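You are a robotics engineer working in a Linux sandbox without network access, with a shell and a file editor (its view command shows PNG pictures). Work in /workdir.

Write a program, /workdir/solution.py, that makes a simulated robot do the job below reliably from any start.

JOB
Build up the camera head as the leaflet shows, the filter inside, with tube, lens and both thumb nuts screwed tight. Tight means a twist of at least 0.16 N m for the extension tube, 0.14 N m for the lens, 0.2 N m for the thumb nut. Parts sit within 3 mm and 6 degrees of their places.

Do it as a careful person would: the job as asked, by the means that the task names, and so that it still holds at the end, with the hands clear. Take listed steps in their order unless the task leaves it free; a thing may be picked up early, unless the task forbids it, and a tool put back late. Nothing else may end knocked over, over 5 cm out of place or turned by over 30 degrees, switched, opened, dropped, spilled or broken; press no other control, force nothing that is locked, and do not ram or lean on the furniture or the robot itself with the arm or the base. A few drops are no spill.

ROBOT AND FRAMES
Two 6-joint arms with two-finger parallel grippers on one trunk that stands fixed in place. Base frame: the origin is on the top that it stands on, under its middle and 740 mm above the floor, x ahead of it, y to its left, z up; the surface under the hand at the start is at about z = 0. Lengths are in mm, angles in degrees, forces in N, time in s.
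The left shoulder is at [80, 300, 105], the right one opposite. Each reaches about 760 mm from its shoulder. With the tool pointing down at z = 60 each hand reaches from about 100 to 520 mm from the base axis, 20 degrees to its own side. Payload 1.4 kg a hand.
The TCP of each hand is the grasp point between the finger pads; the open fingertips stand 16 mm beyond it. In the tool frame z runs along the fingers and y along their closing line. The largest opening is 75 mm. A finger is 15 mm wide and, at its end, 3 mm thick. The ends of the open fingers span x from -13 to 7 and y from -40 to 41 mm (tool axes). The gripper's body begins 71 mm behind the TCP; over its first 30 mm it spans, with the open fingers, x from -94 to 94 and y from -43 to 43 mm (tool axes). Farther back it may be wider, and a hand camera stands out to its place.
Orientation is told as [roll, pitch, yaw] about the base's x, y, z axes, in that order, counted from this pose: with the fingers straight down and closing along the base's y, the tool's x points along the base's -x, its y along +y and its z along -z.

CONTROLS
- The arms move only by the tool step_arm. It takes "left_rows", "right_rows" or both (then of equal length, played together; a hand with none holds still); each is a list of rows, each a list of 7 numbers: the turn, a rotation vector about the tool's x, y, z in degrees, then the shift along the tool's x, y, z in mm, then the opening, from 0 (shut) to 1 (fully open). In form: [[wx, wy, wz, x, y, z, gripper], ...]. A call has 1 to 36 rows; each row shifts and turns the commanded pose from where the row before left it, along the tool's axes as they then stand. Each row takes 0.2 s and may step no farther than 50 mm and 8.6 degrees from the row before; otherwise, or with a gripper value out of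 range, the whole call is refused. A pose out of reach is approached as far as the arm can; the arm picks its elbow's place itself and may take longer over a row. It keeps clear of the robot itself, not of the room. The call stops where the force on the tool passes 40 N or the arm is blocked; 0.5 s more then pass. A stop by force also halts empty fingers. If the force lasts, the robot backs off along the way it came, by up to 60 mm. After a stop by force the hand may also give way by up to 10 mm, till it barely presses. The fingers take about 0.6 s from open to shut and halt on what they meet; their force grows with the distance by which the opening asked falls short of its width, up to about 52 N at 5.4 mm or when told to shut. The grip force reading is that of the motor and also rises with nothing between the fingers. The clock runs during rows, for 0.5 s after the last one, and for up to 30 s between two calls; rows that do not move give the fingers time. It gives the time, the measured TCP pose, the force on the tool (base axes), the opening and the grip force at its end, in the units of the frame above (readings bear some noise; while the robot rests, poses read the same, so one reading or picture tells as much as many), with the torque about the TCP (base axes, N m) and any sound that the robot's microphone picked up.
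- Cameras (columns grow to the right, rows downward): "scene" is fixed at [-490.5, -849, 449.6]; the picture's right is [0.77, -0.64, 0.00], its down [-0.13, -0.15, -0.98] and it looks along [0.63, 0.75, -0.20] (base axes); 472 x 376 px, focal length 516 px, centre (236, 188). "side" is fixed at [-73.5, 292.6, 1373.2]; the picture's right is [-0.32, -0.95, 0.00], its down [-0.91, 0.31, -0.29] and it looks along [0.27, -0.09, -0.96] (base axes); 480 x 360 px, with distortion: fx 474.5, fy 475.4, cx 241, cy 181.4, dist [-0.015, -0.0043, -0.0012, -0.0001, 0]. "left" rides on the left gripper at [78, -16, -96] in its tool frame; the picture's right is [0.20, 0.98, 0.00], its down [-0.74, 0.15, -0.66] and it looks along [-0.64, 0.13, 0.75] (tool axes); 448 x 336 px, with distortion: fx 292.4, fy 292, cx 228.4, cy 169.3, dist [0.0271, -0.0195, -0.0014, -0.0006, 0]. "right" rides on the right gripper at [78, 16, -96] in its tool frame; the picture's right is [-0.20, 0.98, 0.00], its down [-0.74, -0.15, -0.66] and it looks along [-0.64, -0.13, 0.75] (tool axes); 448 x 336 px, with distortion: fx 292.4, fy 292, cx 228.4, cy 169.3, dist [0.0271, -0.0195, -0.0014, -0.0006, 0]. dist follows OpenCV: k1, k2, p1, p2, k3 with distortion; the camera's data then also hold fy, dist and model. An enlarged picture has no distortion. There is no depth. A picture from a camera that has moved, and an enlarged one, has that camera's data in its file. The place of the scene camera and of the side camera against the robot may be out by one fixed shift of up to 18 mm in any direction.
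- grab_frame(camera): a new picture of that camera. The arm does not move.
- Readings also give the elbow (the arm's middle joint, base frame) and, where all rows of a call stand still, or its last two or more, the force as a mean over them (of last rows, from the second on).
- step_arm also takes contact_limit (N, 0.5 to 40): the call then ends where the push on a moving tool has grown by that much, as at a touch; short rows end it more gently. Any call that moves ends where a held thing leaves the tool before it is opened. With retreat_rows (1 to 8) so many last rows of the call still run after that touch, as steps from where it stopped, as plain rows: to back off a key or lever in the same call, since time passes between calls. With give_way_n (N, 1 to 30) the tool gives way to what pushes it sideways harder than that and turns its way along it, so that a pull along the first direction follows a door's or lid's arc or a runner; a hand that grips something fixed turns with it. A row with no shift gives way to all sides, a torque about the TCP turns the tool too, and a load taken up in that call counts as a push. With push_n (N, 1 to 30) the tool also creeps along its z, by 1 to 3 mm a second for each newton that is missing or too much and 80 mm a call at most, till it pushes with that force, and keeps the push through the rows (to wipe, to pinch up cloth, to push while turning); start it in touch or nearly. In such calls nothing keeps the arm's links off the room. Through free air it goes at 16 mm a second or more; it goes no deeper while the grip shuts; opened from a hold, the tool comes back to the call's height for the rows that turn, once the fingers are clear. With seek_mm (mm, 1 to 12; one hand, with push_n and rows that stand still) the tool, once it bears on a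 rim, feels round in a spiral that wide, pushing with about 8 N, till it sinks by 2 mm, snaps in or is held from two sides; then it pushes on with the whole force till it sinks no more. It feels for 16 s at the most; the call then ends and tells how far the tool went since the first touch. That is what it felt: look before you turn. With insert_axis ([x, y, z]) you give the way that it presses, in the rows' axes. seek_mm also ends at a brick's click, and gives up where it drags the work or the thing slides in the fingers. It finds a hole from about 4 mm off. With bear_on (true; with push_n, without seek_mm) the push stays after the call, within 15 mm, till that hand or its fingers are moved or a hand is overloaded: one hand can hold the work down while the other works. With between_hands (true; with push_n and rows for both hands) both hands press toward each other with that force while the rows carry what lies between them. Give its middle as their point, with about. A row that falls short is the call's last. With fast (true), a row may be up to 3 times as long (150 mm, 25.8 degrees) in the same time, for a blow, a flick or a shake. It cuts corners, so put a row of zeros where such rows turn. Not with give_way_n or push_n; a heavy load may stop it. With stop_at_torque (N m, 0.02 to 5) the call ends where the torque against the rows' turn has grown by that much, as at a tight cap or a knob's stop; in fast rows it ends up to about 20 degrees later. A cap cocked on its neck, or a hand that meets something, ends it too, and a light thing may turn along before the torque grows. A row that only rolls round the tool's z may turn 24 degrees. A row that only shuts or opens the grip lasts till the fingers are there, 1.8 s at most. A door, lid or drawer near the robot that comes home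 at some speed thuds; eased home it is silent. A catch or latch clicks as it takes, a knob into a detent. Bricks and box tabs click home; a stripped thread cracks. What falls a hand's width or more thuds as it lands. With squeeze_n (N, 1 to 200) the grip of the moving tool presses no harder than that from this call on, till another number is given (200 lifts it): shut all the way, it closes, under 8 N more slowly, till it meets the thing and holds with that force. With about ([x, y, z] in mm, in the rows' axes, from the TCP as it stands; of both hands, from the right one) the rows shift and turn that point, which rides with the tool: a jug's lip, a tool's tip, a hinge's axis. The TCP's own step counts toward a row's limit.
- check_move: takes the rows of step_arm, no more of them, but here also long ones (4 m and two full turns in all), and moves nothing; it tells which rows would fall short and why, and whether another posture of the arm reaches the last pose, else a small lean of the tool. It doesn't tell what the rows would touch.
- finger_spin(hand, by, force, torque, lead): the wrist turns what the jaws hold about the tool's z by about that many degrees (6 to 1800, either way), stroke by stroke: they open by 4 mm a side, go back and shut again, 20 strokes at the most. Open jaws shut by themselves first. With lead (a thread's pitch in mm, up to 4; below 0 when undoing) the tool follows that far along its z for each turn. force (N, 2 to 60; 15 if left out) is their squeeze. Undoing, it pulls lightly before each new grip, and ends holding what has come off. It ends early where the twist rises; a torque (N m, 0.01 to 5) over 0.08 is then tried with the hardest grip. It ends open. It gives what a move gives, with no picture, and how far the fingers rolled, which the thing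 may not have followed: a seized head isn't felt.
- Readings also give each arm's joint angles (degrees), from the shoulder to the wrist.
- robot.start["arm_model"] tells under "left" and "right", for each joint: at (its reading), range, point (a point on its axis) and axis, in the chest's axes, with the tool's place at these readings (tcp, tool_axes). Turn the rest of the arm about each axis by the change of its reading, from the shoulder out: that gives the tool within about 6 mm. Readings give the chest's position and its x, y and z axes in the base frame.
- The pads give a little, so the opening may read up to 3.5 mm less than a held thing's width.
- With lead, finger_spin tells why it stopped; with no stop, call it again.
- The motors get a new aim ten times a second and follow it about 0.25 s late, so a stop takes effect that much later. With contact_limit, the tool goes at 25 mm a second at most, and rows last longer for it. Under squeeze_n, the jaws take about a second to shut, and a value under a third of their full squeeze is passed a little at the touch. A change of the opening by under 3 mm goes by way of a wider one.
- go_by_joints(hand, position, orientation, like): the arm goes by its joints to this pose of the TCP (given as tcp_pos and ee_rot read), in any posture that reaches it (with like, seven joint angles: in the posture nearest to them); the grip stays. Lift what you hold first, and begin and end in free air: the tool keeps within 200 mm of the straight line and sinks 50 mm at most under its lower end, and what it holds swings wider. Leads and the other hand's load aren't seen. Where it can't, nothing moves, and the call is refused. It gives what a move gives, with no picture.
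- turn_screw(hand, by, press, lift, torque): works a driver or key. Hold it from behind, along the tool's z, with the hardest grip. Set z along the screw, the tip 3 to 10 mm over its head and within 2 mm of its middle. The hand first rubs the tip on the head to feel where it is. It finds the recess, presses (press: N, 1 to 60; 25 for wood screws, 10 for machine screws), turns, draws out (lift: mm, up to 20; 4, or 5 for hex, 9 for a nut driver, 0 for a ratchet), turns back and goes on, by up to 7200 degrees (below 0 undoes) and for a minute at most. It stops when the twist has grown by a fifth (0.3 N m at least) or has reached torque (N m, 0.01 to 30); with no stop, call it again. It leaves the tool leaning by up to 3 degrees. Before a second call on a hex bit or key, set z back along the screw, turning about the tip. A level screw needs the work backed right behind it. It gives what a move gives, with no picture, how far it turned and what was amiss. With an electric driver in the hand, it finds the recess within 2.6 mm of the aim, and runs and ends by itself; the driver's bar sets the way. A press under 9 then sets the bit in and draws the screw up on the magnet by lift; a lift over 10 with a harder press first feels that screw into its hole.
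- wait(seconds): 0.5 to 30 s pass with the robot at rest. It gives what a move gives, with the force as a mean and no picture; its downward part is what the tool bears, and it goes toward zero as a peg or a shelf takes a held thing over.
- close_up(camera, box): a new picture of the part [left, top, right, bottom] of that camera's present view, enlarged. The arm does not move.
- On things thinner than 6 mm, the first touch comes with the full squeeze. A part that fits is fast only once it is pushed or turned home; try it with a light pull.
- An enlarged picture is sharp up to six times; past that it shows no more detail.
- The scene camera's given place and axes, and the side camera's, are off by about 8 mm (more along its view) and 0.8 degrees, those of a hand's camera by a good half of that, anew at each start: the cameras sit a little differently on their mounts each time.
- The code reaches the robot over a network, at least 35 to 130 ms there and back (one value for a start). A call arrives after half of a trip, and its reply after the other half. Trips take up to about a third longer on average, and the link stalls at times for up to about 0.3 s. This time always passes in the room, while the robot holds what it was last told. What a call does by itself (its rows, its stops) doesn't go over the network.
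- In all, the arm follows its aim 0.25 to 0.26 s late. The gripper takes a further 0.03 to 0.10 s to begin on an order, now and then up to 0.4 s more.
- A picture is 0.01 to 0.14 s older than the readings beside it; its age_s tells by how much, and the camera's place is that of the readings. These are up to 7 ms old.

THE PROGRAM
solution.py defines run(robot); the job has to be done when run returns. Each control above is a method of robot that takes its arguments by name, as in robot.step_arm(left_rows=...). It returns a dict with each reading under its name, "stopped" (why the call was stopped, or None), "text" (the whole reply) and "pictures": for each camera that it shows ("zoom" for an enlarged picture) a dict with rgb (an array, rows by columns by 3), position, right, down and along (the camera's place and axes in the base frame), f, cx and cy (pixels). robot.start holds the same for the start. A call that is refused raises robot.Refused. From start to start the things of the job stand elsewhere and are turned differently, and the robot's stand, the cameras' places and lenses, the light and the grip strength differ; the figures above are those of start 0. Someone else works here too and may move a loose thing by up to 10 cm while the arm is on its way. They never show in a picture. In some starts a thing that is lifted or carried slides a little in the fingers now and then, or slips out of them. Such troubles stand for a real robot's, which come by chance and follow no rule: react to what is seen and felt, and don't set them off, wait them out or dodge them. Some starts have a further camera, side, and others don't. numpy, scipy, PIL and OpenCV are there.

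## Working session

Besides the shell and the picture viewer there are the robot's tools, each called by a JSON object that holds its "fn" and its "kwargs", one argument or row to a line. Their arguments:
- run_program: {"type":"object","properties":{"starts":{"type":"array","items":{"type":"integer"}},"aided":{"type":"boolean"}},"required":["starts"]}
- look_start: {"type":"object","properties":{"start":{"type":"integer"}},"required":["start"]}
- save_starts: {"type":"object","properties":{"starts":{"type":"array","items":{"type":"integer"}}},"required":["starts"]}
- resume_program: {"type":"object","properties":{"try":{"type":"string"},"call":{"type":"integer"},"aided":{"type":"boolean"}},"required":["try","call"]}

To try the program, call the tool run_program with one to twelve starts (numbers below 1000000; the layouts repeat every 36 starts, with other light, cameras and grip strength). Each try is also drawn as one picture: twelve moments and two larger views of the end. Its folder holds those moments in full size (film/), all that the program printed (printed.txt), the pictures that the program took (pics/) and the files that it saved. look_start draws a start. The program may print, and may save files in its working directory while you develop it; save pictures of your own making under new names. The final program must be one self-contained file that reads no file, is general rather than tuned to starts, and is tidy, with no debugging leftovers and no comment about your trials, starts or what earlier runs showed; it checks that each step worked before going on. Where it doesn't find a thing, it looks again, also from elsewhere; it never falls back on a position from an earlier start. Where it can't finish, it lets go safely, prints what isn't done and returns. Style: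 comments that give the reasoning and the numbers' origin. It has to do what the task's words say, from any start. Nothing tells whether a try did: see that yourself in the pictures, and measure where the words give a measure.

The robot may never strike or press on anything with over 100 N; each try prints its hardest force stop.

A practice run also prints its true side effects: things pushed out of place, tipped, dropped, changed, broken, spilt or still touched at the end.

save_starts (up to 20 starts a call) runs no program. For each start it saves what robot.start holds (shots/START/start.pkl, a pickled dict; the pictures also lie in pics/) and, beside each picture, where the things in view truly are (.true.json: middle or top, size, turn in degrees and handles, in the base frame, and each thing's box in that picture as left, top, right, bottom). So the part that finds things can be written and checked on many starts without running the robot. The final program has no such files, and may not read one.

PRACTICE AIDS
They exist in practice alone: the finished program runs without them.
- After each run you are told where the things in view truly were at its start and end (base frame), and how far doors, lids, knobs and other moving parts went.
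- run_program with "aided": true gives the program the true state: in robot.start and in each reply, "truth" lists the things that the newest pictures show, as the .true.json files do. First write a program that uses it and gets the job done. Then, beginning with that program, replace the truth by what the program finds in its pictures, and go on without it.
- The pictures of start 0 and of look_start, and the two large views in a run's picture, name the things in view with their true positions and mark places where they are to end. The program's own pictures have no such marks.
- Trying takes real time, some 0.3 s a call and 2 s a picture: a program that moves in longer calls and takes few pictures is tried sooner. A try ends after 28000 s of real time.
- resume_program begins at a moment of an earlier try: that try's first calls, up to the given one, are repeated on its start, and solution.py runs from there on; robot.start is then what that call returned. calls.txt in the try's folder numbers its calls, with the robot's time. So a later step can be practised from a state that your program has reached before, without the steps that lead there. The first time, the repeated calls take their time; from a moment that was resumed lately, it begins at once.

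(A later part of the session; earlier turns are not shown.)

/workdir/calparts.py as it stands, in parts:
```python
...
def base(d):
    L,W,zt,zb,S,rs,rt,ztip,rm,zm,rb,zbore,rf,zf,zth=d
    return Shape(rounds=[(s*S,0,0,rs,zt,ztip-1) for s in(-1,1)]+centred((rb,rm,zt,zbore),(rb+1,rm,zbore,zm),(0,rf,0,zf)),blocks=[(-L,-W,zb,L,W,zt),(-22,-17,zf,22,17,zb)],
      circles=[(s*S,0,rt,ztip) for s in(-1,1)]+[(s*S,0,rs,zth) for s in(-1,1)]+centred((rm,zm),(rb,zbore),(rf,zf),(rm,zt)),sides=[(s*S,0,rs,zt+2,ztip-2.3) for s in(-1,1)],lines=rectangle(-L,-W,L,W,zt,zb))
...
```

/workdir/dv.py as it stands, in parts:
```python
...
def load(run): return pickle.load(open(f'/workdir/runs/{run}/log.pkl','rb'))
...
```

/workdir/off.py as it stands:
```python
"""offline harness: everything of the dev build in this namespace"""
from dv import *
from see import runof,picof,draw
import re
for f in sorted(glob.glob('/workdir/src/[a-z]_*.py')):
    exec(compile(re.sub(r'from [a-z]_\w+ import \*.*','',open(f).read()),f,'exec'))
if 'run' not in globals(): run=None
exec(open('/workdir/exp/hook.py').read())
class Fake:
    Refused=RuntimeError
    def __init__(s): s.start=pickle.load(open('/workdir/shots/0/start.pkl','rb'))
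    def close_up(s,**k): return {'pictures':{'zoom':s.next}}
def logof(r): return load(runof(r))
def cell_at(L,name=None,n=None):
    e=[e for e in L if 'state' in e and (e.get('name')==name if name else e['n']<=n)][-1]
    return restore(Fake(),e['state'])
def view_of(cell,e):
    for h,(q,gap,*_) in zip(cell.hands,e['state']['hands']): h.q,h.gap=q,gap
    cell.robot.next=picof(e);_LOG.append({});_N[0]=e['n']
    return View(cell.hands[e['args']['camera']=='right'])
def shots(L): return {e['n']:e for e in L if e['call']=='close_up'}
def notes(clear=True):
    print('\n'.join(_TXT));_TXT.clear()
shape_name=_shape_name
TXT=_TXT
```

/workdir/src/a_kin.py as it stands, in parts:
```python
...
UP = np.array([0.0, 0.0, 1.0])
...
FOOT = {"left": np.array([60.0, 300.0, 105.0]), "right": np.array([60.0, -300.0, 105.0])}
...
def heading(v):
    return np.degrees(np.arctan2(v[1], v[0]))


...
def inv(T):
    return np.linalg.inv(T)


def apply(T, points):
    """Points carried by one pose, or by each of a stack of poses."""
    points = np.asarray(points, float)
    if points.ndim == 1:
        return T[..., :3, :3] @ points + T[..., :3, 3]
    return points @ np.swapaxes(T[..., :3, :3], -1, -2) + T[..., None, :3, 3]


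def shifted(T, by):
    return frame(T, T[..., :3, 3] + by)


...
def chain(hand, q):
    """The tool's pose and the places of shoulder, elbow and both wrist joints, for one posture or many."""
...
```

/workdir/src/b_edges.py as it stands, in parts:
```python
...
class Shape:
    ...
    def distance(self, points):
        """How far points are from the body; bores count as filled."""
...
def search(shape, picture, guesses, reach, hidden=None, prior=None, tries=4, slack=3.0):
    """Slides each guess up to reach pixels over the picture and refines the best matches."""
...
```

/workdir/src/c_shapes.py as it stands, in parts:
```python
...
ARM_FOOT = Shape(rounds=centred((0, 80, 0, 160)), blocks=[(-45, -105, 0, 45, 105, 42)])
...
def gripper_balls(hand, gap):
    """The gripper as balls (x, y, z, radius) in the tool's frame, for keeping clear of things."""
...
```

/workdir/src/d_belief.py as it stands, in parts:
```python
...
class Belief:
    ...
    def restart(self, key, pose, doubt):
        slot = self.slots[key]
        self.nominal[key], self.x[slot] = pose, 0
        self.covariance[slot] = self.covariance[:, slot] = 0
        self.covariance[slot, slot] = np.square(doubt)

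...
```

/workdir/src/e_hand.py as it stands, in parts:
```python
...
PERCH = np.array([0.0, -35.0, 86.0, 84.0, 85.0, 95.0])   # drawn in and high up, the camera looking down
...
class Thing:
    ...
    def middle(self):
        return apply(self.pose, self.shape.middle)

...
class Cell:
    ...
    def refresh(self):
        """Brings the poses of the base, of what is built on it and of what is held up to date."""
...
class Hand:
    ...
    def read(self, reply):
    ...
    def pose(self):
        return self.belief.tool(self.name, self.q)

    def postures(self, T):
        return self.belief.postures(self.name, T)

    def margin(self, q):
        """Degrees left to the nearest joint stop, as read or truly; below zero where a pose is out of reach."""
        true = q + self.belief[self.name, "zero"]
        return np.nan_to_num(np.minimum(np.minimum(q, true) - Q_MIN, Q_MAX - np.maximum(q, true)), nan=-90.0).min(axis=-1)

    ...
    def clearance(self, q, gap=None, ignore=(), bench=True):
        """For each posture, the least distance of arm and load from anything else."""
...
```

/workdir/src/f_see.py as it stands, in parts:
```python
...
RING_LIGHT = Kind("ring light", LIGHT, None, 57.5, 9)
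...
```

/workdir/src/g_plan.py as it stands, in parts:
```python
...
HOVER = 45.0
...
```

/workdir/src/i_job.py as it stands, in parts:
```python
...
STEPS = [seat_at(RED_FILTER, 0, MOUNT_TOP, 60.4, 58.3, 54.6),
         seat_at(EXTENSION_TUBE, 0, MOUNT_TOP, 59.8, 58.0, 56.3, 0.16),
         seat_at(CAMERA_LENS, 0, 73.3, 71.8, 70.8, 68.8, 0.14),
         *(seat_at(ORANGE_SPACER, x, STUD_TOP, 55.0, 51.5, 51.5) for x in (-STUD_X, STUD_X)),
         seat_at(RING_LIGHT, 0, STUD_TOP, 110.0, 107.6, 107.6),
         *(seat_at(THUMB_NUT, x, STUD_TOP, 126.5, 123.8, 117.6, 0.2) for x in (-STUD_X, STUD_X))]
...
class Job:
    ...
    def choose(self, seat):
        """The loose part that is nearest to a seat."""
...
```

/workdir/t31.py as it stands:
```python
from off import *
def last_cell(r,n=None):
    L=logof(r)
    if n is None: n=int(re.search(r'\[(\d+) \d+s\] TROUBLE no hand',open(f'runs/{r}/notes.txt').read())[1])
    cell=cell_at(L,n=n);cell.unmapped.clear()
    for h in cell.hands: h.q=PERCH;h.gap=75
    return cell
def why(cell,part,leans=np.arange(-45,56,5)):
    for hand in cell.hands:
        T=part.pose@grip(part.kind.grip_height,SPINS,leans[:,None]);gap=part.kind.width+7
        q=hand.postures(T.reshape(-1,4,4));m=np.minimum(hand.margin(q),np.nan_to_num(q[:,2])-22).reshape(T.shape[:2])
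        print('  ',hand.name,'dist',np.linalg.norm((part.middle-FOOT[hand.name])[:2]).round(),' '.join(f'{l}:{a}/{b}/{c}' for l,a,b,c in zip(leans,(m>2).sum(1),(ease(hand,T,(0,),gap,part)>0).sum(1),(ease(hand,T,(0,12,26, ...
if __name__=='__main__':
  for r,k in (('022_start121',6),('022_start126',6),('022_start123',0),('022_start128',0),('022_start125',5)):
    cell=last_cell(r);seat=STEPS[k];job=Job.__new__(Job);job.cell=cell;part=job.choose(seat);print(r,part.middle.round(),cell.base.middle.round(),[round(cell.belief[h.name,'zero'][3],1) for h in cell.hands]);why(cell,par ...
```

View /workdir/start0/pics/000_scene.png

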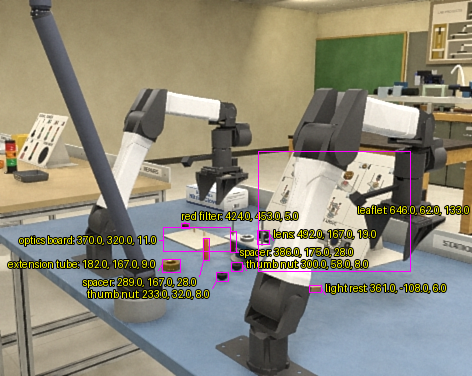

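```bash
cd /workdir; grep -l check_move exp/* ; ls exp; for f in $(grep -l check_move exp/*); do echo == $f; cat $f | head -50; done; ls runs | head -40 | tr '\n' ' '
```

```text
exp/e9.py
a_kin_old.py
arm0.py
e1.py
e10.py
e11.py
e12.py
e13.py
e2.py
e3.py
e4.py
e5.py
e6.py
e7.py
e8.py
e9.py
h_work_old.py
hook.py
none.py
ready.py
util.py
== exp/e9.py
def run(robot):
    cell=Cell(robot);rng=np.random.default_rng(0);L,R=cell.hands
    for hand in cell.hands:
        hand.glide([hand.q + (0, -3, -16, 6, 0, 0)], CARRYING);hand.synchronise()
    def rows(hand,poses):
        out=[];a=hand.aim
        for T in poses: s=inv(a)@T;a=T;out.append([*turn_of(s),*s[:3,3],1.0])
        return np.array(out).tolist()
    def ori(name,p,big):
        return about(2,heading(p-FOOT[name]))@about(1,-rng.uniform(-10,90 if big else 30))@about(0,rng.uniform(-45,45)*(1 if big else .4))@about(2,rng.uniform(-105,105))@TOOL_DOWN
    D=[]
    while len(D)<330:
        if len(D)<170:
            p=np.array([rng.uniform(250,400),rng.uniform(-100,200),rng.uniform(60,150)]);A=frame(ori('left',p,0),p)
            a=rng.uniform(-180,-10);s=p+about(2,a)[:,0]*330+UP*rng.uniform(0,150);O=ori('right',s,1);e=p+UP*rng.uniform(0,150)
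            B=[frame(O,s+(e-s)*k) for k in np.linspace(0,.9,10)]
            if joint_margin('left',A)<3 or joint_margin('right',np.array(B[:8])).min()<3: continue
            t=robot.check_move(left_rows=rows(L,[A]*10),right_rows=rows(R,B))['text']
        else:
            e=FOOT['right']*(1,1,0) if len(D)<260 else np.zeros(3)
            z=rng.uniform(5,300) if len(D)%2 else rng.uniform(5,80);s=e+about(2,rng.uniform(-70,70) if len(D)<260 else rng.uniform(-30,60))[:,0]*280+UP*z;e=e+UP*z;O=ori('right',(s+e)/2,len(D)%3==0)
            B=[frame(O,s+(e-s)*k) for k in np.linspace(0,.9,10)];A=L.aim
            if joint_margin('right',np.array(B[:7])).min()<3: continue
            t=robot.check_move(right_rows=rows(R,B))['text']
        D.append((A,B,t))
    _pickle.dump(D,open('probe.pkl','wb'));print(D[0][2][:700])
003_start0 004_start0 005_start0 005_start36 005_start72 006_start0 007_start1 008_start42 008_start43 008_start47 008_start52 008_start64 008_start66 009_start0 010_start0 010_start28 010_start7 011_start0 011_start28 011_start7 012_start12 012_start2 012_start9 013_start0 013_start2 013_start9 014_start0 014_start2 014_start9 015_start0 016_start2 017_start0 017_start2 017_start9 018_start0 018_start2 018_start9 019_start1 019_start16 019_start3 
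```

```bash
cd /workdir; cat layouts.py | head -30; ls shots | tr '\n' ' '; cat runs/022_start123/printed.txt; cat runs/022_start125/printed.txt; cat runs/022_start120/printed.txt
```

```text
import pickle,json,glob,os
import numpy as np
def things(s):
    th={}
    for f in glob.glob(f'shots/{s}/pics/*.true.json'):
        for t in json.load(open(f))['things']:
            th[(t['name'],tuple(t['centre']))]=t
    return [th[k] for k in sorted(th)]
if __name__=='__main__':
    ab={'extension tube':'T','lens':'L','light rest':'rest','optics board':'B','red filter':'F','ring light':'R','spacer':'S','thumb nut':'N','leaflet':'leaf'}
    for s in range(36):
        out=[]
        for t in things(s):
            if t['name'].startswith('box'): continue
            c=t['centre']
            out.append(f"{ab.get(t['name'],t['name'])}({c[0]:.0f},{c[1]:.0f}"+(f",z{t['foot_top_z'][0]:.0f}" if t['foot_top_z'][0]>0.5 else '')+(f",t{t['tilt']}" if t['tilt'] else '')+(f",y{t['yaw']:.0f}" if t['name'] in('optics board','light rest') else '')+')')
        print(s, '' if os.path.exists(f'shots/{s}/pics/000_side.png') else 'NOSIDE',' '.join(out))
0 1 10 11 12 13 14 15 16 17 18 19 2 20 21 22 23 24 25 26 27 28 29 3 30 31 32 33 34 35 4 5 6 7 8 9 no hand can move the filter; trying again
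no hand can move the filter; trying again
no hand can move the filter; trying again
no hand can move the filter; trying again
no hand can move the filter; trying again
no hand can move the filter; trying again
no hand can move the filter; trying again
no hand can move the filter; trying again
Stopped: no hand can move the filter. Not built in: filter, extension tube, lens, spacer, spacer, ring light, thumb nut, thumb nut.
[135 380s] end real 494.84 cpu 89.16
the extension tube is not where it was; trying again
the right arm has no free way; trying again
no hand can move the ring light; trying again
the left arm has no free way; trying again
[736 1703s] end real 1445.74 cpu 136.87
the filter does not go in; trying again
the filter has shifted too far in the fingers; trying again
the filter has shifted too far in the fingers; trying again
the filter does not go in; trying again
the filter is not where it was; trying again
the right arm has no free way; trying again
the ring light is not where it was; trying again
[1081 2225s] end real 1853.15 cpu 189.67
```

```bash
cd /workdir; ls runs/*/probe.pkl; cat > t33.py <<'E'
from off import *
D=pickle.load(open(glob.glob('runs/*/probe.pkl')[0],'rb'))
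print(D[175][2][:600])
rows=[]
for A,B,t in D[170:260]:
    m=re.search(r'[Rr]ows? (\d+)',t)
    first=int(m[1]) if m and 'itself' in t or m and 'robot' in t else None
    balls=gripper_balls('right',75)
    out=[]
    for T in B:
        P=apply(T,balls[:,:3])-FOOT['right']*(1,1,0)
        out.append((ARM_FOOT.distance(P)-balls[:,3]).min())
    rows.append((first,np.round(out),re.sub(r'\s+',' ',t)[:110]))
for r in rows[:25]: print(*r)
E
python3 t33.py; python3 layouts.py | cut -c1-260 | sed -n '16p;21p;25,36p'
```

```text
runs/015_start0/probe.pkl
right hand would fall short: row 7, 8, 9, 10 (row 7: the arm would meet the robot's body; short by 3.0 mm and 0.0 degrees; no clear posture reaches the last pose from here)
5 [ 63.  35.   8. -19. -45. -69. -78. -73. -74. -86.] right hand would fall short: row 5, 6, 7, 8, 9, 10 (row 5: the arm would meet the robot's body; short by 28.0 
5 [ 81.  54.  28.   4. -16. -30. -47. -58. -58. -54.] right hand would fall short: row 5, 6, 7, 8, 9, 10 (row 5: the arm would meet the robot's body; short by 22.0 
7 [136. 108.  80.  52.  24.  -3. -30. -50. -69. -71.] right hand would fall short: row 7, 8, 9, 10 (row 7: the arm would meet the robot's body; short by 8.0 mm and 
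5 [ 73.  45.  17. -11. -39. -59. -59. -59. -53. -52.] right hand would fall short: row 5, 6, 7, 8, 9, 10 (row 5: the arm would meet the robot's body; short by 19.0 
6 [ 48.  25.   5. -11. -23. -34. -57. -74. -75. -68.] right hand would fall short: row 6, 7, 8, 9, 10 (row 6: the arm would meet the robot's body; short by 15.0 mm 
7 [123.  95.  69.  42.  17.  -8. -33. -52. -67. -78.] right hand would fall short: row 7, 8, 9, 10 (row 7: the arm would meet the robot's body; short by 3.0 mm and 
4 [ 60.  33.   5. -22. -48. -68. -68. -60. -41. -44.] right hand would fall short: row 4, 5, 6, 7, 8, 9, 10 (row 4: the arm would meet the robot's body; short by 10
8 [123.  98.  74.  51.  30.   5. -14. -32. -46. -54.] right hand would fall short: row 8, 9, 10 (row 8: the arm would meet the robot's body; short by 6.0 mm and 0.0
6 [107.  79.  51.  24.  -4. -30. -40. -40. -41. -52.] right hand would fall short: row 6, 7, 8, 9, 10 (row 6: the arm would meet the robot's body; short by 7.0 mm a
7 [105.  78.  51.  26.   6.   3.   3.  -5. -29. -45.] right hand would fall short: row 7, 8, 9, 10 (row 7: the arm would meet the robot's body; short by 10.0 mm and
6 [105.  84.  58.  30.   3. -25. -53. -79. -86. -64.] right hand would fall short: row 6, 7, 8, 9, 10 (row 6: the arm would meet the robot's body; short by 6.0 mm a
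7 [128. 101.  74.  47.  20.  -7. -34. -55. -73. -70.] right hand would fall short: row 7, 8, 9, 10 (row 7: the arm would meet the robot's body; short by 17.0 mm and
7 [132. 104.  76.  48.  20.  -8. -36. -59. -78. -69.] right hand would fall short: row 7, 8, 9, 10 (row 7: the arm would meet the robot's body; short by 20.0 mm and
7 [132. 104.  76.  49.  21.  -6. -28. -48. -68. -72.] right hand would fall short: row 7, 8, 9, 10 (row 7: the arm would meet the robot's body; short by 4.0 mm and 
6 [109.  82.  56.  32.   9. -18. -45. -72. -87. -78.] right hand would fall short: row 6, 7, 8, 9, 10 (row 6: the arm would meet the robot's body; short by 16.0 mm 
7 [120.  92.  65.  37.  10. -17. -35. -51. -68. -75.] right hand would fall short: row 7, 8, 9, 10 (row 7: the arm would meet the robot's body; short by 19.0 mm and
8 [109.  84.  59.  37.  16.  -5. -31. -47. -60. -61.] right hand would fall short: row 8, 9, 10 (row 8: the arm would meet the robot's body; short by 27.0 mm and 0.
6 [102.  74.  46.  19.  -8. -35. -45. -45. -45. -56.] right hand would fall short: row 6, 7, 8, 9, 10 (row 6: the arm would meet the robot's body; short by 15.0 mm 
6 [ 92.  64.  37.   9. -18. -29. -29. -29. -33. -44.] right hand would fall short: row 6, 7, 8, 9, 10 (row 6: the arm would meet the robot's body; short by 14.0 mm 
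6 [ 79.  58.  31.   5. -21. -44. -60. -60. -69. -70.] right hand would fall short: row 6, 7, 8, 9, 10 (row 6: the arm would meet the robot's body; short by 30.0 mm 
6 [118.  90.  62.  34.   6. -22. -46. -62. -77. -70.] right hand would fall short: row 6, 7, 8, 9, 10 (row 6: the arm would meet the robot's body; short by 4.0 mm a
7 [101.  77.  56.  38.  11. -17. -44. -65. -81. -81.] right hand would fall short: row 7, 8, 9, 10 (row 7: the arm would meet the robot's body; short by 19.0 mm and
7 [ 97.  73.  49.  25.   3. -22. -45. -70. -81. -72.] right hand would fall short: row 7, 8, 9, 10 (row 7: the arm would meet the robot's body; short by 24.0 mm and
6 [107.  81.  54.  29.   3. -24. -52. -80. -80. -73.] right hand would fall short: row 6, 7, 8, 9, 10 (row 6: the arm would meet the robot's body; short by 4.0 mm a
6 [116.  88.  60.  32.   4. -23. -48. -63. -76. -67.] right hand would fall short: row 6, 7, 8, 9, 10 (row 6: the arm would meet the robot's body; short by 8.0 mm a
15  T(213,158) leaf(529,123) L(114,437) rest(360,-120,y-90) B(320,320,y-90) F(126,207) R(315,6,t3) S(190,230) S(367,186) N(193,13) N(440,-193)
20  T(419,445,t11) leaf(544,51) L(272,248) rest(310,-70,y-90) B(344,387,y-102) F(134,231) R(114,149) S(209,392) S(316,559) N(319,42) N(388,99)
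24  T(450,344) leaf(647,240) L(289,198) rest(410,30,y-90) B(435,490,y-70) F(318,350) R(334,-74) S(399,511,z6) S(495,285) N(213,171) N(279,261)
25  T(195,49) leaf(619,-139) L(473,39) rest(410,-370,y-90) B(370,70,y-90) F(420,204) R(230,-179) S(268,-25) S(334,70,z6) N(311,-337) N(381,-52)
26  T(170,-91) leaf(586,-41) L(299,-21) rest(360,-320,y-90) B(320,120,y-90) F(243,-62) R(396,-99) S(59,151) S(419,254) N(424,-357) N(432,-270)
27  T(482,-80) leaf(652,-8) L(441,250,z6) rest(428,-273,y-108) B(405,189,y-104) F(185,126) R(370,-295,t13) S(139,92) S(356,37) N(234,19) N(452,-184)
28  T(222,555) leaf(620,129) L(186,295) rest(410,30,y-90) B(401,497,y-97) F(476,537,t18) R(441,175,t6) S(456,273) S(632,377) N(147,59) N(289,191)
29  T(214,151) leaf(610,-44) L(412,204,z6) rest(324,-180,y-70) B(355,216,y-104) F(573,213) R(267,-270,t5) S(293,-16) S(449,32) N(226,-129) N(389,44)
30  T(540,163) leaf(593,-49) L(242,383) rest(234,-10,y-96) B(523,283,y-135) F(412,453) R(187,31,t2) S(296,78) S(494,103) N(2,97) N(381,51)
31  T(377,24) leaf(570,15) L(355,380,z6) rest(360,-120,y-90) B(360,309,y-98) F(208,116) R(195,-18) S(147,240) S(166,123,t90) N(133,-92) N(198,56)
32  T(379,84,t11) leaf(580,-29) L(432,-9) rest(316,-166,y-69) B(328,165,y-54) F(357,-10,z6) R(230,-132) S(135,185) S(440,-142) N(194,-206) N(352,-280)
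33  T(327,-65) leaf(644,-121) L(535,180) rest(332,-394,y-78) B(330,114,y-90) F(277,186,z6) R(342,-498,t6) S(262,-52) S(452,-81) N(156,-107) N(443,-172)
34  T(277,-1) leaf(654,-3) L(494,212) rest(410,-270,y-90) B(370,170,y-90) F(124,138) R(463,-14) S(166,67) S(497,138) N(167,-337) N(353,-160)
35  T(263,311) leaf(656,326) L(399,333) rest(573,20,y-118) B(370,470,y-90) F(240,398) R(505,-66,t13) S(237,202) S(525,450) N(384,-125) N(490,113)
```

```bash
cd /workdir; cat > t32.py <<'E'
from t31 import *
import time
for r,k in (('022_start123',0),('022_start128',0)):
  for sw in (0,-30,-60):
    cell=last_cell(r);seat=STEPS[k];job=Job.__new__(Job);job.cell=cell;part=job.choose(seat);print(r,sw,part.middle.round(),cell.base.middle.round())
    cell.hands[0].q=np.r_[sw,PERCH[1:]]
    print(chain('left',cell.hands[0].q)[1].round().tolist(),cell.hands[0].pose[:3,3].round())
    why(cell,part)
E
python3 t32.py; ./nt 022_start125 "CHECKPOINT done 4" 75 | grep -v settle
```

```text
022_start123 0 [132. 209.   3.] [327. 104.  65.]
[[80.0, 300.0, 105.0], [-71.0, 300.0, 321.0], [81.0, 300.0, 522.0], [134.0, 300.0, 470.0]] [248. 244. 361.]
   left dist 116.0 -45:33/0/0 -40:33/0/0 -35:34/3/3 -30:34/1/1 -25:34/1/1 -20:33/1/1 -15:32/1/1 -10:30/0/0 -5:28/0/0 0:27/0/0 5:26/0/0 10:24/0/0 15:22/0/0 20:21/0/0 25:19/0/0 30:18/0/0 35:16/0/0 40:14/0/0 45:10/0/0 50:7/0/0 55:1/0/0
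   right dist 514.0 -45:5/0/0 -40:6/0/0 -35:6/0/0 -30:6/0/0 -25:6/0/0 -20:6/0/0 -15:6/0/0 -10:5/0/0 -5:4/0/0 0:3/0/0 15:15/0/0 20:16/0/0 25:16/0/0 30:17/0/0 35:17/0/0 40:17/0/0 45:16/0/0 50:16/0/0 55:16/0/0
022_start123 -30 [132. 209.   3.] [327. 104.  65.]
[[77.0, 310.0, 105.0], [-54.0, 234.0, 321.0], [78.0, 311.0, 522.0], [124.0, 337.0, 470.0]] [250. 347. 361.]
   left dist 116.0 -45:33/0/0 -40:33/0/0 -35:34/3/3 -30:34/1/1 -25:34/1/1 -20:33/1/1 -15:32/1/1 -10:30/0/0 -5:28/0/0 0:27/0/0 5:26/0/0 10:24/0/0 15:22/0/0 20:21/0/0 25:19/0/0 30:18/0/0 35:16/0/0 40:14/0/0 45:10/0/0 50:7/0/0 55:1/0/0
   right dist 514.0 -45:5/0/0 -40:6/0/0 -35:6/0/0 -30:6/0/0 -25:6/0/0 -20:6/0/0 -15:6/0/0 -10:5/0/0 -5:4/0/0 0:3/0/0 15:15/0/0 20:16/0/0 25:16/0/0 30:17/0/0 35:17/0/0 40:17/0/0 45:16/0/0 50:16/0/0 55:16/0/0
022_start123 -60 [132. 209.   3.] [327. 104.  65.]
[[70.0, 317.0, 105.0], [-6.0, 186.0, 321.0], [71.0, 318.0, 522.0], [97.0, 364.0, 470.0]] [200. 438. 360.]
   left dist 116.0 -45:33/0/0 -40:33/0/0 -35:34/3/3 -30:34/1/1 -25:34/1/1 -20:33/1/1 -15:32/1/1 -10:30/0/0 -5:28/0/0 0:27/0/0 5:26/0/0 10:24/0/0 15:22/0/0 20:21/0/0 25:19/0/0 30:18/0/0 35:16/0/0 40:14/0/0 45:10/0/0 50:7/0/0 55:1/0/0
   right dist 514.0 -45:5/0/0 -40:6/0/0 -35:6/0/0 -30:6/0/0 -25:6/0/0 -20:6/0/0 -15:6/0/0 -10:5/0/0 -5:4/0/0 0:3/0/0 15:15/0/0 20:16/0/0 25:16/0/0 30:17/0/0 35:17/0/0 40:17/0/0 45:16/0/0 50:16/0/0 55:16/0/0
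022_start128 0 [135. 229.   4.] [272. 148.  65.]
[[80.0, 300.0, 105.0], [-71.0, 300.0, 321.0], [81.0, 300.0, 522.0], [134.0, 300.0, 470.0]] [249. 240. 362.]
   left dist 103.0 -45:34/0/0 -40:34/0/0 -35:34/0/0 -30:34/0/0 -25:33/1/1 -20:34/1/1 -15:33/0/0 -10:31/0/0 -5:29/0/0 0:28/0/0 5:26/0/0 10:24/0/0 15:23/0/0 20:21/0/0 25:19/0/0 30:17/0/0 35:15/0/0 40:11/0/0 45:8/0/0 50:1/0/0
   right dist 535.0 -45:4/0/0 -40:4/0/0 -35:4/0/0 -30:4/0/0 -25:4/0/0 -20:4/0/0 -15:3/0/0 -10:3/0/0 -5:2/0/0 20:12/0/0 25:14/0/0 30:15/0/0 35:15/0/0 40:15/0/0 45:15/0/0 50:15/0/0 55:15/0/0
022_start128 -30 [135. 229.   4.] [272. 148.  65.]
[[77.0, 310.0, 105.0], [-54.0, 234.0, 321.0], [78.0, 311.0, 522.0], [124.0, 337.0, 470.0]] [252. 345. 362.]
   left dist 103.0 -45:34/0/0 -40:34/0/0 -35:34/0/0 -30:34/0/0 -25:33/1/1 -20:34/1/1 -15:33/0/0 -10:31/0/0 -5:29/0/0 0:28/0/0 5:26/0/0 10:24/0/0 15:23/0/0 20:21/0/0 25:19/0/0 30:17/0/0 35:15/0/0 40:11/0/0 45:8/0/0 50:1/0/0
   right dist 535.0 -45:4/0/0 -40:4/0/0 -35:4/0/0 -30:4/0/0 -25:4/0/0 -20:4/0/0 -15:3/0/0 -10:3/0/0 -5:2/0/0 20:12/0/0 25:14/0/0 30:15/0/0 35:15/0/0 40:15/0/0 45:15/0/0 50:15/0/0 55:15/0/0
022_start128 -60 [135. 229.   4.] [272. 148.  65.]
[[70.0, 317.0, 105.0], [-6.0, 186.0, 321.0], [71.0, 318.0, 522.0], [97.0, 364.0, 470.0]] [203. 437. 361.]
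   left dist 103.0 -45:34/0/0 -40:34/0/0 -35:34/0/0 -30:34/0/0 -25:33/1/1 -20:34/1/1 -15:33/0/0 -10:31/0/0 -5:29/0/0 0:28/0/0 5:26/0/0 10:24/0/0 15:23/0/0 20:21/0/0 25:19/0/0 30:17/0/0 35:15/0/0 40:11/0/0 45:8/0/0 50:1/0/0
   right dist 535.0 -45:4/0/0 -40:4/0/0 -35:4/0/0 -30:4/0/0 -25:4/0/0 -20:4/0/0 -15:3/0/0 -10:3/0/0 -5:2/0/0 20:12/0/0 25:14/0/0 30:15/0/0 35:15/0/0 40:15/0/0 45:15/0/0 50:15/0/0 55:15/0/0
396 CHECKPOINT done 4
398 plans [('left', (-6.81)), ('right', (-8.63)), ('right', (1.27))]
398 PLAN ring light right False lean 40.00 [47. 48. 61. 49. 64. -44.] [66. -21. 152. 12. 107. 20.]
400 r LIGHT 0.90 287 at [380.6 127.4 6.5] tilt 6.74 moved [-0.1 0. -1.1]
402 r LIGHT 0.83 419 at [380.6 127.5 7.5] tilt 6.55 moved [-0. 0.1 0.9]
408 r LIGHT 0.79 418 at [380.5 127.6 6.1] tilt 6.67 moved [-0.1 0.1 -1.4]
418 TROUBLE the right arm has no free way
427 l LIGHT 0.16 168 at [365.5 119.8 30.4] tilt 20.62 moved [-12.1 0.3 -5.8]
449 r LIGHT 0.80 65 at [365.8 128.4 -6.7] tilt 0.71 moved [5.8 4.4 -6.7]
449 l LIGHT 0.85 64 at [369.4 130.6 -14.1] tilt 5.64 moved [3.5 2.2 -7.4]
449 l LIGHT 0.95 23 at [374.1 129.7 -12.9] tilt 7.99 moved [4.7 -0.9 1.2]
449 l LIGHT 0.33 97 at [329.2 78.1 35.5] tilt 24.22 moved [-18.8 -17.9 35.5]
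449 r LIGHT 0.77 37 at [370.3 130.9 -11.6] tilt 1.42 moved [22.3 34.9 -11.6]
449 l LIGHT 0.54 41 at [308.4 361.4 -18.7] tilt 7.70 moved [12.4 1.4 -18.7]
449 l LIGHT 0.59 13 at [309.4 370.2 -19.2] tilt 15.43 moved [13.4 10.2 -19.2]
449 l LIGHT 0.20 63 at [306.8 356.8 3.8] tilt 6.88 moved [10.8 -3.2 3.8]
449 l LIGHT 0.15 59 at [254.8 492.3 -7.5] tilt 1.73 moved [-33.2 -7.7 -7.5]
449 l LIGHT 0.36 13 at [304. 519.2 18.1] tilt 3.44 moved [16. 19.2 18.1]
449 l LIGHT 0.21 17 at [293.5 504.6 5.2] tilt 5.58 moved [5.5 4.6 5.2]
450 CHECK ring light [373.74 130.72 7.8] left
451 l LIGHT 0.92 199 at [365.4 131.4 -0.3] tilt 0.02 moved [-8.4 0.7 -8.1]
451 l LIGHT 0.92 199 at [365.4 131.4 -0.3] tilt 0.03 moved [-8.4 0.7 -8.1]
451 l LIGHT 0.73 144 at [366.7 130.2 14.2] tilt 175.16 moved [-7. -0.5 6.4]
452 l LIGHT 0.92 359 at [365.3 131.7 -0.5] tilt 0.34 moved [-0.1 0.2 -0.3]
454 plans [('left', (-6.98)), ('right', (-18.0))]
454 TROUBLE no hand can move the ring light
456 l LIGHT 0.83 197 at [364.7 130.9 0.2] tilt 0.71 moved [-0.6 -0.8 0.7]
458 plans [('left', (1.8)), ('right', (-8.59))]
458 PLAN ring light left True lean 40.00 [44. 26. 100. 63. 131. 108.] [7. -8. 116. 44. 60. -44.]
460 l LIGHT 0.93 214 at [364.1 132. -0.3] tilt 0.37 moved [-0.6 1.1 -0.5]
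462 l LIGHT 0.87 317 at [364.6 133. -0.7] tilt 0.50 moved [0.5 1.1 -0.4]
465 l LIGHT 0.80 327 at [364.9 132.8 -0.4] tilt 0.33 moved [0.3 -0.1 0.3]
475 TROUBLE the left arm has no free way
484 l LIGHT 0.91 289 at [363.3 129.7 -0.7] tilt 0.20 moved [1.7 -1.6 -32.3]
486 plans [('left', (-6.84)), ('right', (-8.54)), ('right', (1.16)), ('right', (1.36))]
486 PLAN ring light right False lean 40.00 [52. 34. 91. 16. 80. -13.] [44. -13. 146. 22. 58. -49.]
488 r LIGHT 0.90 272 at [362.7 129.8 -0.6] tilt 0.13 moved [-0.6 0.1 0.1]
490 r LIGHT 0.84 366 at [363.6 129.3 -0.7] tilt 0.15 moved [0.9 -0.4 -0.1]
493 r LIGHT 0.81 378 at [362.5 129.2 -1.2] tilt 0.31 moved [-1.1 -0.2 -0.5]
505 r LIGHT 0.21 314 at [193. -77.1 19.] tilt 46.51 moved [0.1 -1.2 3.6]
505 r LIGHT 0.18 327 at [190.5 -65.1 20.9] tilt 31.06 moved [-2.5 10.8 5.5]
505 r LIGHT 0.64 364 at [193.8 -78.7 4.6] tilt 0.95 moved [0.9 -2.8 -10.8]
505 r LIGHT 0.84 362 at [193.8 -78.7 4.6] tilt 0.97 moved [0.9 -2.8 -10.8]
```

```bash
cd /workdir; cat > t34.py <<'E'
from off import *
def at(r,n):
    """cell with the belief of the last picture before call n and the hands as read at n"""
    L=logof(r);cell=cell_at(L,n=n);cell.unmapped.clear()
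    e=[e for e in L if e['n']<=n and 'reply' in e and 'left_tcp_pos' in e['reply']][-1]
    for h in cell.hands: h.read(e['reply'])
    return cell,L
def blame(hand,q):
    cell=hand.cell;out=[]
    for t in cell.things:
        if t is hand.load: continue
        others=[o for o in cell.things if o is not t and o is not hand.load]
        c=hand.clearance(np.array(q),ignore=others,bench=False)
        if c.min()<25: out.append((shape_name(t.shape),t.middle.round().tolist(),c.round().tolist()))
    return out
if __name__=='__main__':
  for r,n,side in (('022_start125',418,1),('022_start125',475,0)):
    cell,L=at(r,n);h=cell.hands[side];part=[t for t in cell.things if t.kind is RING_LIGHT][0]
    h.load=part;cell.belief.restart('held',inv(shifted(h.pose,-HOVER*UP))@part.pose,[0]*6);cell.refresh()
    print(r,n,h.q.round(),part.middle.round(),heading(part.pose[:3,0]),'base',cell.base.middle.round(),heading(cell.base.pose[:3,0]))
    qs=[h.postures(shifted(h.pose,z*UP)) for z in (-45,-20,0,20,40,60,90)];print(h.margin(np.array(qs)).round())
    for b in blame(h,[q for q in qs if np.isfinite(q).all()]): print('   ',b)
    for b in blame(h,[h.q-(0,by,0,0,0,0) for by in (0,3,6,9,13,22)]): print('  j',b)
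E
python3 t34.py; ./nt 022_start120 "PLAN ring" 12; python3 see.py 022_start125 400 408 427 460
```

```text
022_start125 418 [ 47.  49.  52.  58.  65. -43.] [381. 128.  60.] 56.12849425940374 base [365. 204.  65.] 90.79093773150404
[ 39.  34.  30.  24.  18.   9. -90.]
    ('BASE', [365.0, 204.0, 65.0], [-8.0, -0.0, -2.0, -2.0, -2.0, -2.0])
    ('REST', [351.0, 50.0, 6.0], [-1.0, 22.0, 36.0, 54.0, 60.0, 60.0])
    ('SPACER', [366.0, 148.0, 79.0], [3.0, 4.0, -7.0, -7.0, -5.0, 3.0])
    ('TUBE', [365.0, 204.0, 65.0], [31.0, 28.0, 24.0, 23.0, 26.0, 40.0])
  j ('BASE', [365.0, 204.0, 65.0], [-2.0, -3.0, -3.0, 2.0, 37.0, 51.0])
  j ('SPACER', [366.0, 148.0, 79.0], [-7.0, -7.0, -2.0, 24.0, 42.0, 51.0])
  j ('TUBE', [365.0, 204.0, 65.0], [24.0, 24.0, 40.0, 60.0, 42.0, 51.0])
022_start125 475 [ 43.  23.  96.  70. 130. 106.] [365. 133.  52.] 30.09875999915504 base [365. 204.  65.] 90.79093773150404
[12. 12. 12. 12.  8.  4. -3.]
    ('BASE', [365.0, 204.0, 65.0], [-3.0, 2.0, -1.0, 1.0, 1.0, 1.0, 4.0])
    ('REST', [351.0, 50.0, 6.0], [1.0, 13.0, 33.0, 49.0, 60.0, 60.0, 60.0])
    ('SPACER', [366.0, 148.0, 79.0], [5.0, 12.0, -4.0, -4.0, -4.0, -3.0, 27.0])
    ('LENS', [365.0, 204.0, 88.0], [20.0, 21.0, 29.0, 27.0, 27.0, 27.0, 39.0])
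    ('NUT', [282.0, 129.0, 7.0], [15.0, 18.0, 33.0, 52.0, 60.0, 60.0, 60.0])
    ('TUBE', [365.0, 204.0, 65.0], [19.0, 26.0, 21.0, 21.0, 23.0, 37.0, 60.0])
  j ('BASE', [365.0, 204.0, 65.0], [-1.0, -1.0, -2.0, -1.0, -1.0, 32.0])
  j ('SPACER', [366.0, 148.0, 79.0], [-4.0, -6.0, -6.0, -6.0, 6.0, 48.0])
  j ('TUBE', [365.0, 204.0, 65.0], [21.0, 22.0, 24.0, 31.0, 47.0, 60.0])
659 PLAN ring light right True lean 35.00 [28. 36. 83. 64. 53. -89.] [47. 20. 85. 42. 87. 0.]
661 r LIGHT 0.92 261 at [391.4 -35.7 -0.5] tilt 0.12 moved [-0.5 -0.2 -0.9]
663 r LIGHT 0.84 376 at [391.4 -35.7 -0.5] tilt 0.32 moved [-0.1 0. -0.]
663 settle [-1.74 4.16 2.39] 0.68
664 settle [-1.84 3.35 0.69] 0.33
665 settle [-2.86 2.22 -0.33] 0.28
666 settle [-2.53 1.92 -0.15] 0.26
667 settle [-2.39 1.36 -0.38] 0.36
668 settle [0.28 2.06 0.05] 0.30
669 settle [-1.16 1.1 -0.04] 0.18
670 settle [-1.31 1.26 -0.12] 0.23
673 r LIGHT 0.83 378 at [391.7 -35.4 -0.6] tilt 0.33 moved [0.3 0.3 -0.1]
673 settle [-1.03 1.52 -1.9] 0.21
```

View /workdir/v/a.png

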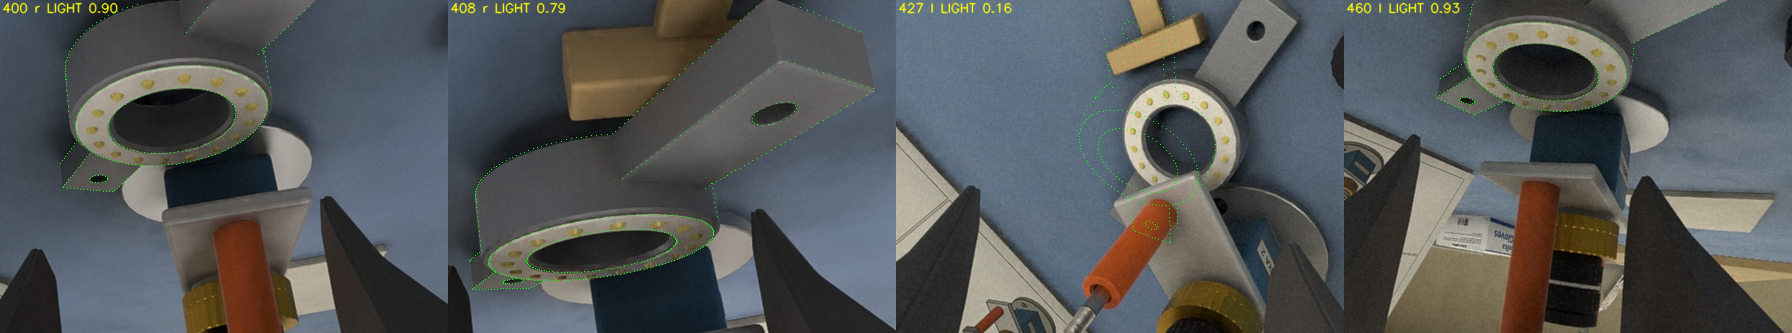

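```bash
cd /workdir; grep -n -B6 -A6 "no free way" runs/022_start120/notes.txt | grep -v settle | cut -c1-170; ./nt 022_start120 "PLAN filter" 130 | grep -v settle | cut -c1-140
```

```text
761:[683 1247s] TROUBLE the right arm has no free way
762-[695 1281s]    fit 695 right LIGHT 0.96 241 at [393.9 -36.7  -0.3] tilt 0.18 moved [-0.3  1.4 -4.7]
763-[697 1286s] plans [('left', np.float64(-7.7)), ('right', np.float64(2.08))]
764-[697 1286s] PLAN ring light right True lean 35.00 [ 28.  39.  78.  70.  54. -96.] [47. 20. 85. 42. 87.  0.]
765-[699 1294s]    fit 699 right LIGHT 0.95 237 at [394.  -36.7  -0.4] tilt 0.07 moved [ 0.1  0.  -0.1]
766-[701 1296s]    fit 701 right LIGHT 0.84 373 at [394.6 -36.9  -0.6] tilt 0.24 moved [ 0.6 -0.2 -0.2]
93 PLAN filter left True lean 35.00 [51. 6. 126. 21. 111. 40.] [48. 21. 92. 57. 121. 75.]
95 l FILTER 0.93 204 at [317.3 60.7 -0.8] tilt 0.38 moved [0.6 0.4 -1.4]
97 l FILTER 0.71 401 at [318.7 61.5 -0.7] tilt 0.91 moved [1.5 0.7 0.1]
99 l FILTER 0.70 457 at [317.1 61.2 -0.4] tilt 0.71 moved [-1.5 -0.3 0.3]
105 l BASE 0.83 299 at [371.9 57.6 -0.3] tilt 0.28 moved [0.9 1.1 -0.3] c 3
106 l FILTER 0.24 248 at [380.1 67.9 72.7] tilt 43.15 moved [10.5 11.9 -7.3]
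106 l FILTER 0.22 253 at [380.7 67. 72.8] tilt 42.79 moved [11.1 11. -7.3]
106 l FILTER 0.27 322 at [363. 49.7 86.8] tilt 16.28 moved [-6.5 -6.3 6.7]
106 l FILTER 0.76 272 at [369.1 55.6 79.7] tilt 0.62 moved [-0.4 -0.4 -0.3]
106 l FILTER 0.76 272 at [369.1 55.6 79.7] tilt 0.62 moved [-0.4 -0.4 -0.3]
106 l FILTER 0.43 265 at [368.5 60.6 74.1] tilt 17.66 moved [-1.1 4.6 -5.9]
106 l FILTER 0.43 324 at [358.7 55.7 78.6] tilt 22.24 moved [-10.8 -0.3 -1.4]
106 l FILTER 0.52 132 at [380. 64.5 82.2] tilt 41.33 moved [10.5 8.6 2.2]
106 l FILTER 0.63 165 at [371.9 58.8 76.8] tilt 49.22 moved [2.3 2.8 -3.3]
106 held moved [-0.15 -0.86 0.11 0.66 -0.11 -0.04]
109 l BASE 0.80 261 at [371.5 57.1 -0.2] tilt 0.46 moved [0.4 0.5 -0.2] c 4
110 l FILTER 0.67 366 at [370.7 56.3 65.2] tilt 0.67 moved [-0.6 -0.5 0.4]
110 held moved [-0.01 0.73 0. 0.41 -0.13 -0.72]
110 OFFER [-0.47 0.45 3.5] askew [-0.28 -0.61 -0.05]
110 CHECKPOINT offered filter
111 LOWER [-0.99 0.1 6.89] [-0.2, 0.8, 2.0]
112 LOWER [-1.18 0.18 5.58] [-2.1, 2.2, 0.2]
113 LOWER [-1.16 0.16 5.38] [-1.4, 1.5, 3.2]
114 LOWER [-0.75 -0.19 5.11] [-2.9, 4.7, 2.9]
115 l FILTER 0.63 289 at [369.9 54.7 60.5] tilt 0.97 moved [-1.4 -1.4 0.8]
115 held moved [0.49 0.22 -0.34 1.13 -0.46 -1.72]
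115 DOWN [-2.11 1.21 5.88] toward camera 2.09
117 l BASE 0.80 257 at [371.3 56.4 0.6] tilt 0.30 moved [0.2 -0.4 0.6] c 2
118 l FILTER 0.66 367 at [372.6 58.2 63.6] tilt 0.85 moved [1.3 1.3 -0.7]
118 held moved [-0.45 -0.2 0.31 -1.08 0.44 1.66]
118 OFFER [1.41 -1.4 1.87] askew [-0.8 -0.28 0.04]
120 l BASE 0.79 256 at [370.4 56. 0.2] tilt 0.16 moved [-0.8 -0.8 0.2] c 3
121 l FILTER 0.66 367 at [371.4 57. 63.9] tilt 0.25 moved [-0. -0. 0.]
121 held moved [-0.02 0.02 0.01 0.01 -0.01 -0.02]
121 OFFER [0.23 -0.19 2.2] askew [-0.25 -0.05 0.01]
121 CHECKPOINT offered filter
122 LOWER [-0.17 -0.76 6.04] [-2.3, 2.6, 0.5]
123 LOWER [-0.14 -0.74 5.84] [-2.3, 1.2, 2.9]
124 LOWER [0.33 -1. 5.66] [-1.8, 0.6, 3.2]
125 l FILTER 0.64 295 at [371.3 56.1 60.8] tilt 0.77 moved [-0.9 -1. 0.6]
125 held moved [0.62 -0.67 -0.43 0.76 -0.41 -1.21]
125 DOWN [-0.68 -0.07 6.21] toward camera 0.28
134 l BASE 0.79 256 at [371.4 57. 0.] tilt 0.05 moved [0.2 0.2 0.] c 1
135 l FILTER 0.66 366 at [371.9 58. 63.1] tilt 0.49 moved [1. 1.1 -0.6]
135 held moved [-0.51 -0.2 0.35 -0.82 0.41 1.28]
135 OFFER [1.17 -0.7 1.36] askew [-0.46 -0.19 -0.05]
138 l BASE 0.80 249 at [371.6 57. 0.1] tilt 0.36 moved [0.3 0.2 0.1] c 2
139 l FILTER 0.67 367 at [371.1 56.5 63.6] tilt 0.49 moved [-0.1 -0.1 0.1]
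139 held moved [0.02 0.05 -0.01 0.07 -0.02 -0.11]
139 OFFER [-0.3 0.17 1.86] askew [0.04 -0.49 -0.02]
139 CHECKPOINT offered filter
140 LOWER [-0.36 -0.27 5.62] [-2.2, 3.1, 0.1]
141 LOWER [-0.56 -0.41 5.42] [-1.2, 2.5, 2.1]
142 LOWER [-0.48 -0.42 5.22] [-4.6, 6.6, 0.5]
143 l FILTER 0.63 290 at [370.6 55.2 60.5] tilt 0.28 moved [-1.1 -1.2 0.7]
143 held moved [0.56 -0.17 -0.38 0.91 -0.43 -1.43]
143 DOWN [-1.63 0.7 5.91] toward camera 1.42
143 TROUBLE the filter does not go in
155 l FILTER 0.85 222 at [316.8 62.3 -0.4] tilt 0.48 moved [2.5 1.5 -1.8]
157 plans [('left', (1.95)), ('right', (2.15))]
157 PLAN filter right True lean 35.00 [61. 30. 92. 44. 121. 65.] [40. 32. 78. 52. 59. -52.]
159 r FILTER 0.94 208 at [316.6 62.4 -1.5] tilt 0.56 moved [-0.2 0.1 -1.1]
161 r FILTER 0.74 399 at [317.9 61.6 -1.6] tilt 0.93 moved [1.3 -0.8 -0.1]
163 r FILTER 0.68 463 at [316.8 61.9 -1.2] tilt 0.63 moved [-1. 0.3 0.4]
168 r BASE 0.82 234 at [370.7 56.8 -0.6] tilt 0.09 moved [-0.5 0. -0.6] c 1
169 r FILTER 0.21 183 at [372.4 56.5 84.] tilt 41.47 moved [0.8 0.4 -0.1]
169 r FILTER 0.25 194 at [374.7 56.9 81.8] tilt 25.52 moved [3. 0.8 -2.3]
169 r FILTER 0.31 214 at [374.2 49.9 84.7] tilt 19.39 moved [2.5 -6.2 0.5]
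169 r FILTER 0.69 194 at [372.1 50.3 86.9] tilt 0.92 moved [0.4 -5.7 2.8]
169 r FILTER 0.71 195 at [372.1 50.4 86.9] tilt 0.96 moved [0.4 -5.7 2.8]
169 r FILTER 0.57 164 at [366.8 55.5 79.8] tilt 19.78 moved [-4.8 -0.6 -4.3]
169 r FILTER 0.57 196 at [371.5 49.5 82.] tilt 23.02 moved [-0.2 -6.5 -2.1]
169 r FILTER 0.79 99 at [371.9 63.8 80.2] tilt 48.42 moved [0.3 7.8 -3.9]
169 r FILTER 0.80 98 at [371.9 63.6 80.3] tilt 48.35 moved [0.3 7.5 -3.8]
169 held moved [0.47 0.74 -0.33 3.04 0.67 -5.54]
169 SHIFTED -9.25
169 TROUBLE the filter has shifted too far in the fingers
181 l FILTER 0.90 217 at [315.2 60.2 -0.7] tilt 0.58 moved [5.1 -2.5 -3.6]
183 plans [('left', (2.01)), ('right', (2.01))]
183 PLAN filter right True lean 30.00 [59. 31. 90. 47. 115. 65.] [53. 36. 69. 62. 115. 62.]
185 r FILTER 0.95 199 at [316.2 61.2 -1.4] tilt 0.54 moved [1. 1. -0.7]
187 r FILTER 0.79 385 at [316.6 60.8 -1.4] tilt 0.57 moved [0.5 -0.4 -0.1]
189 r FILTER 0.73 428 at [316.9 60.9 -1.2] tilt 0.83 moved [0.4 0.1 0.2]
194 r BASE 0.85 346 at [372.2 56.1 -0.7] tilt 0.45 moved [1.1 -0.5 -0.7] c 5
195 r FILTER 0.16 250 at [374.7 53.6 81.9] tilt 46.93 moved [4.8 -3.2 -1.6]
195 r FILTER 0.23 256 at [373.7 56.8 81.] tilt 26.38 moved [3.7 0.1 -2.5]
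195 r FILTER 0.25 322 at [362.2 59.5 85.6] tilt 19.29 moved [-7.8 2.7 2.1]
195 r FILTER 0.76 257 at [368.7 56.6 84.2] tilt 0.51 moved [-1.3 -0.2 0.7]
195 r FILTER 0.74 268 at [367. 57.3 85.2] tilt 0.72 moved [-3. 0.5 1.7]
195 r FILTER 0.40 264 at [368.1 53.9 79.9] tilt 17.50 moved [-1.9 -2.8 -3.6]
195 r FILTER 0.54 181 at [372.7 60.5 85.7] tilt 27.19 moved [2.7 3.7 2.3]
195 r FILTER 0.49 181 at [375. 58.6 84.3] tilt 29.52 moved [5. 1.9 0.8]
195 r FILTER 0.70 160 at [369.8 56.3 82.1] tilt 55.63 moved [-0.1 -0.5 -1.4]
195 held moved [-0.75 0.12 0.43 1.77 0.05 -2.96]
195 SHIFTED -9.21
195 TROUBLE the filter has shifted too far in the fingers
207 l FILTER 0.94 219 at [315.8 60.3 -0.1] tilt 0.25 moved [0.7 -2.1 -2.9]
209 plans [('left', (1.98)), ('right', (1.82)), ('right', (1.95)), ('right', (1.95)), ('right', (1.95))]
209 PLAN filter left True lean 35.00 [51. 5. 127. 20. 111. 39.] [29. 18. 97. 51. 54. -67.]
211 l FILTER 0.92 204 at [316.9 61.1 -0.9] tilt 0.29 moved [1.1 0.9 -0.8]
213 l FILTER 0.72 403 at [317.8 61. -0.9] tilt 0.63 moved [1. -0.1 0.]
216 l FILTER 0.68 465 at [316.7 61. -0.3] tilt 0.91 moved [-1. -0. 0.6]
```

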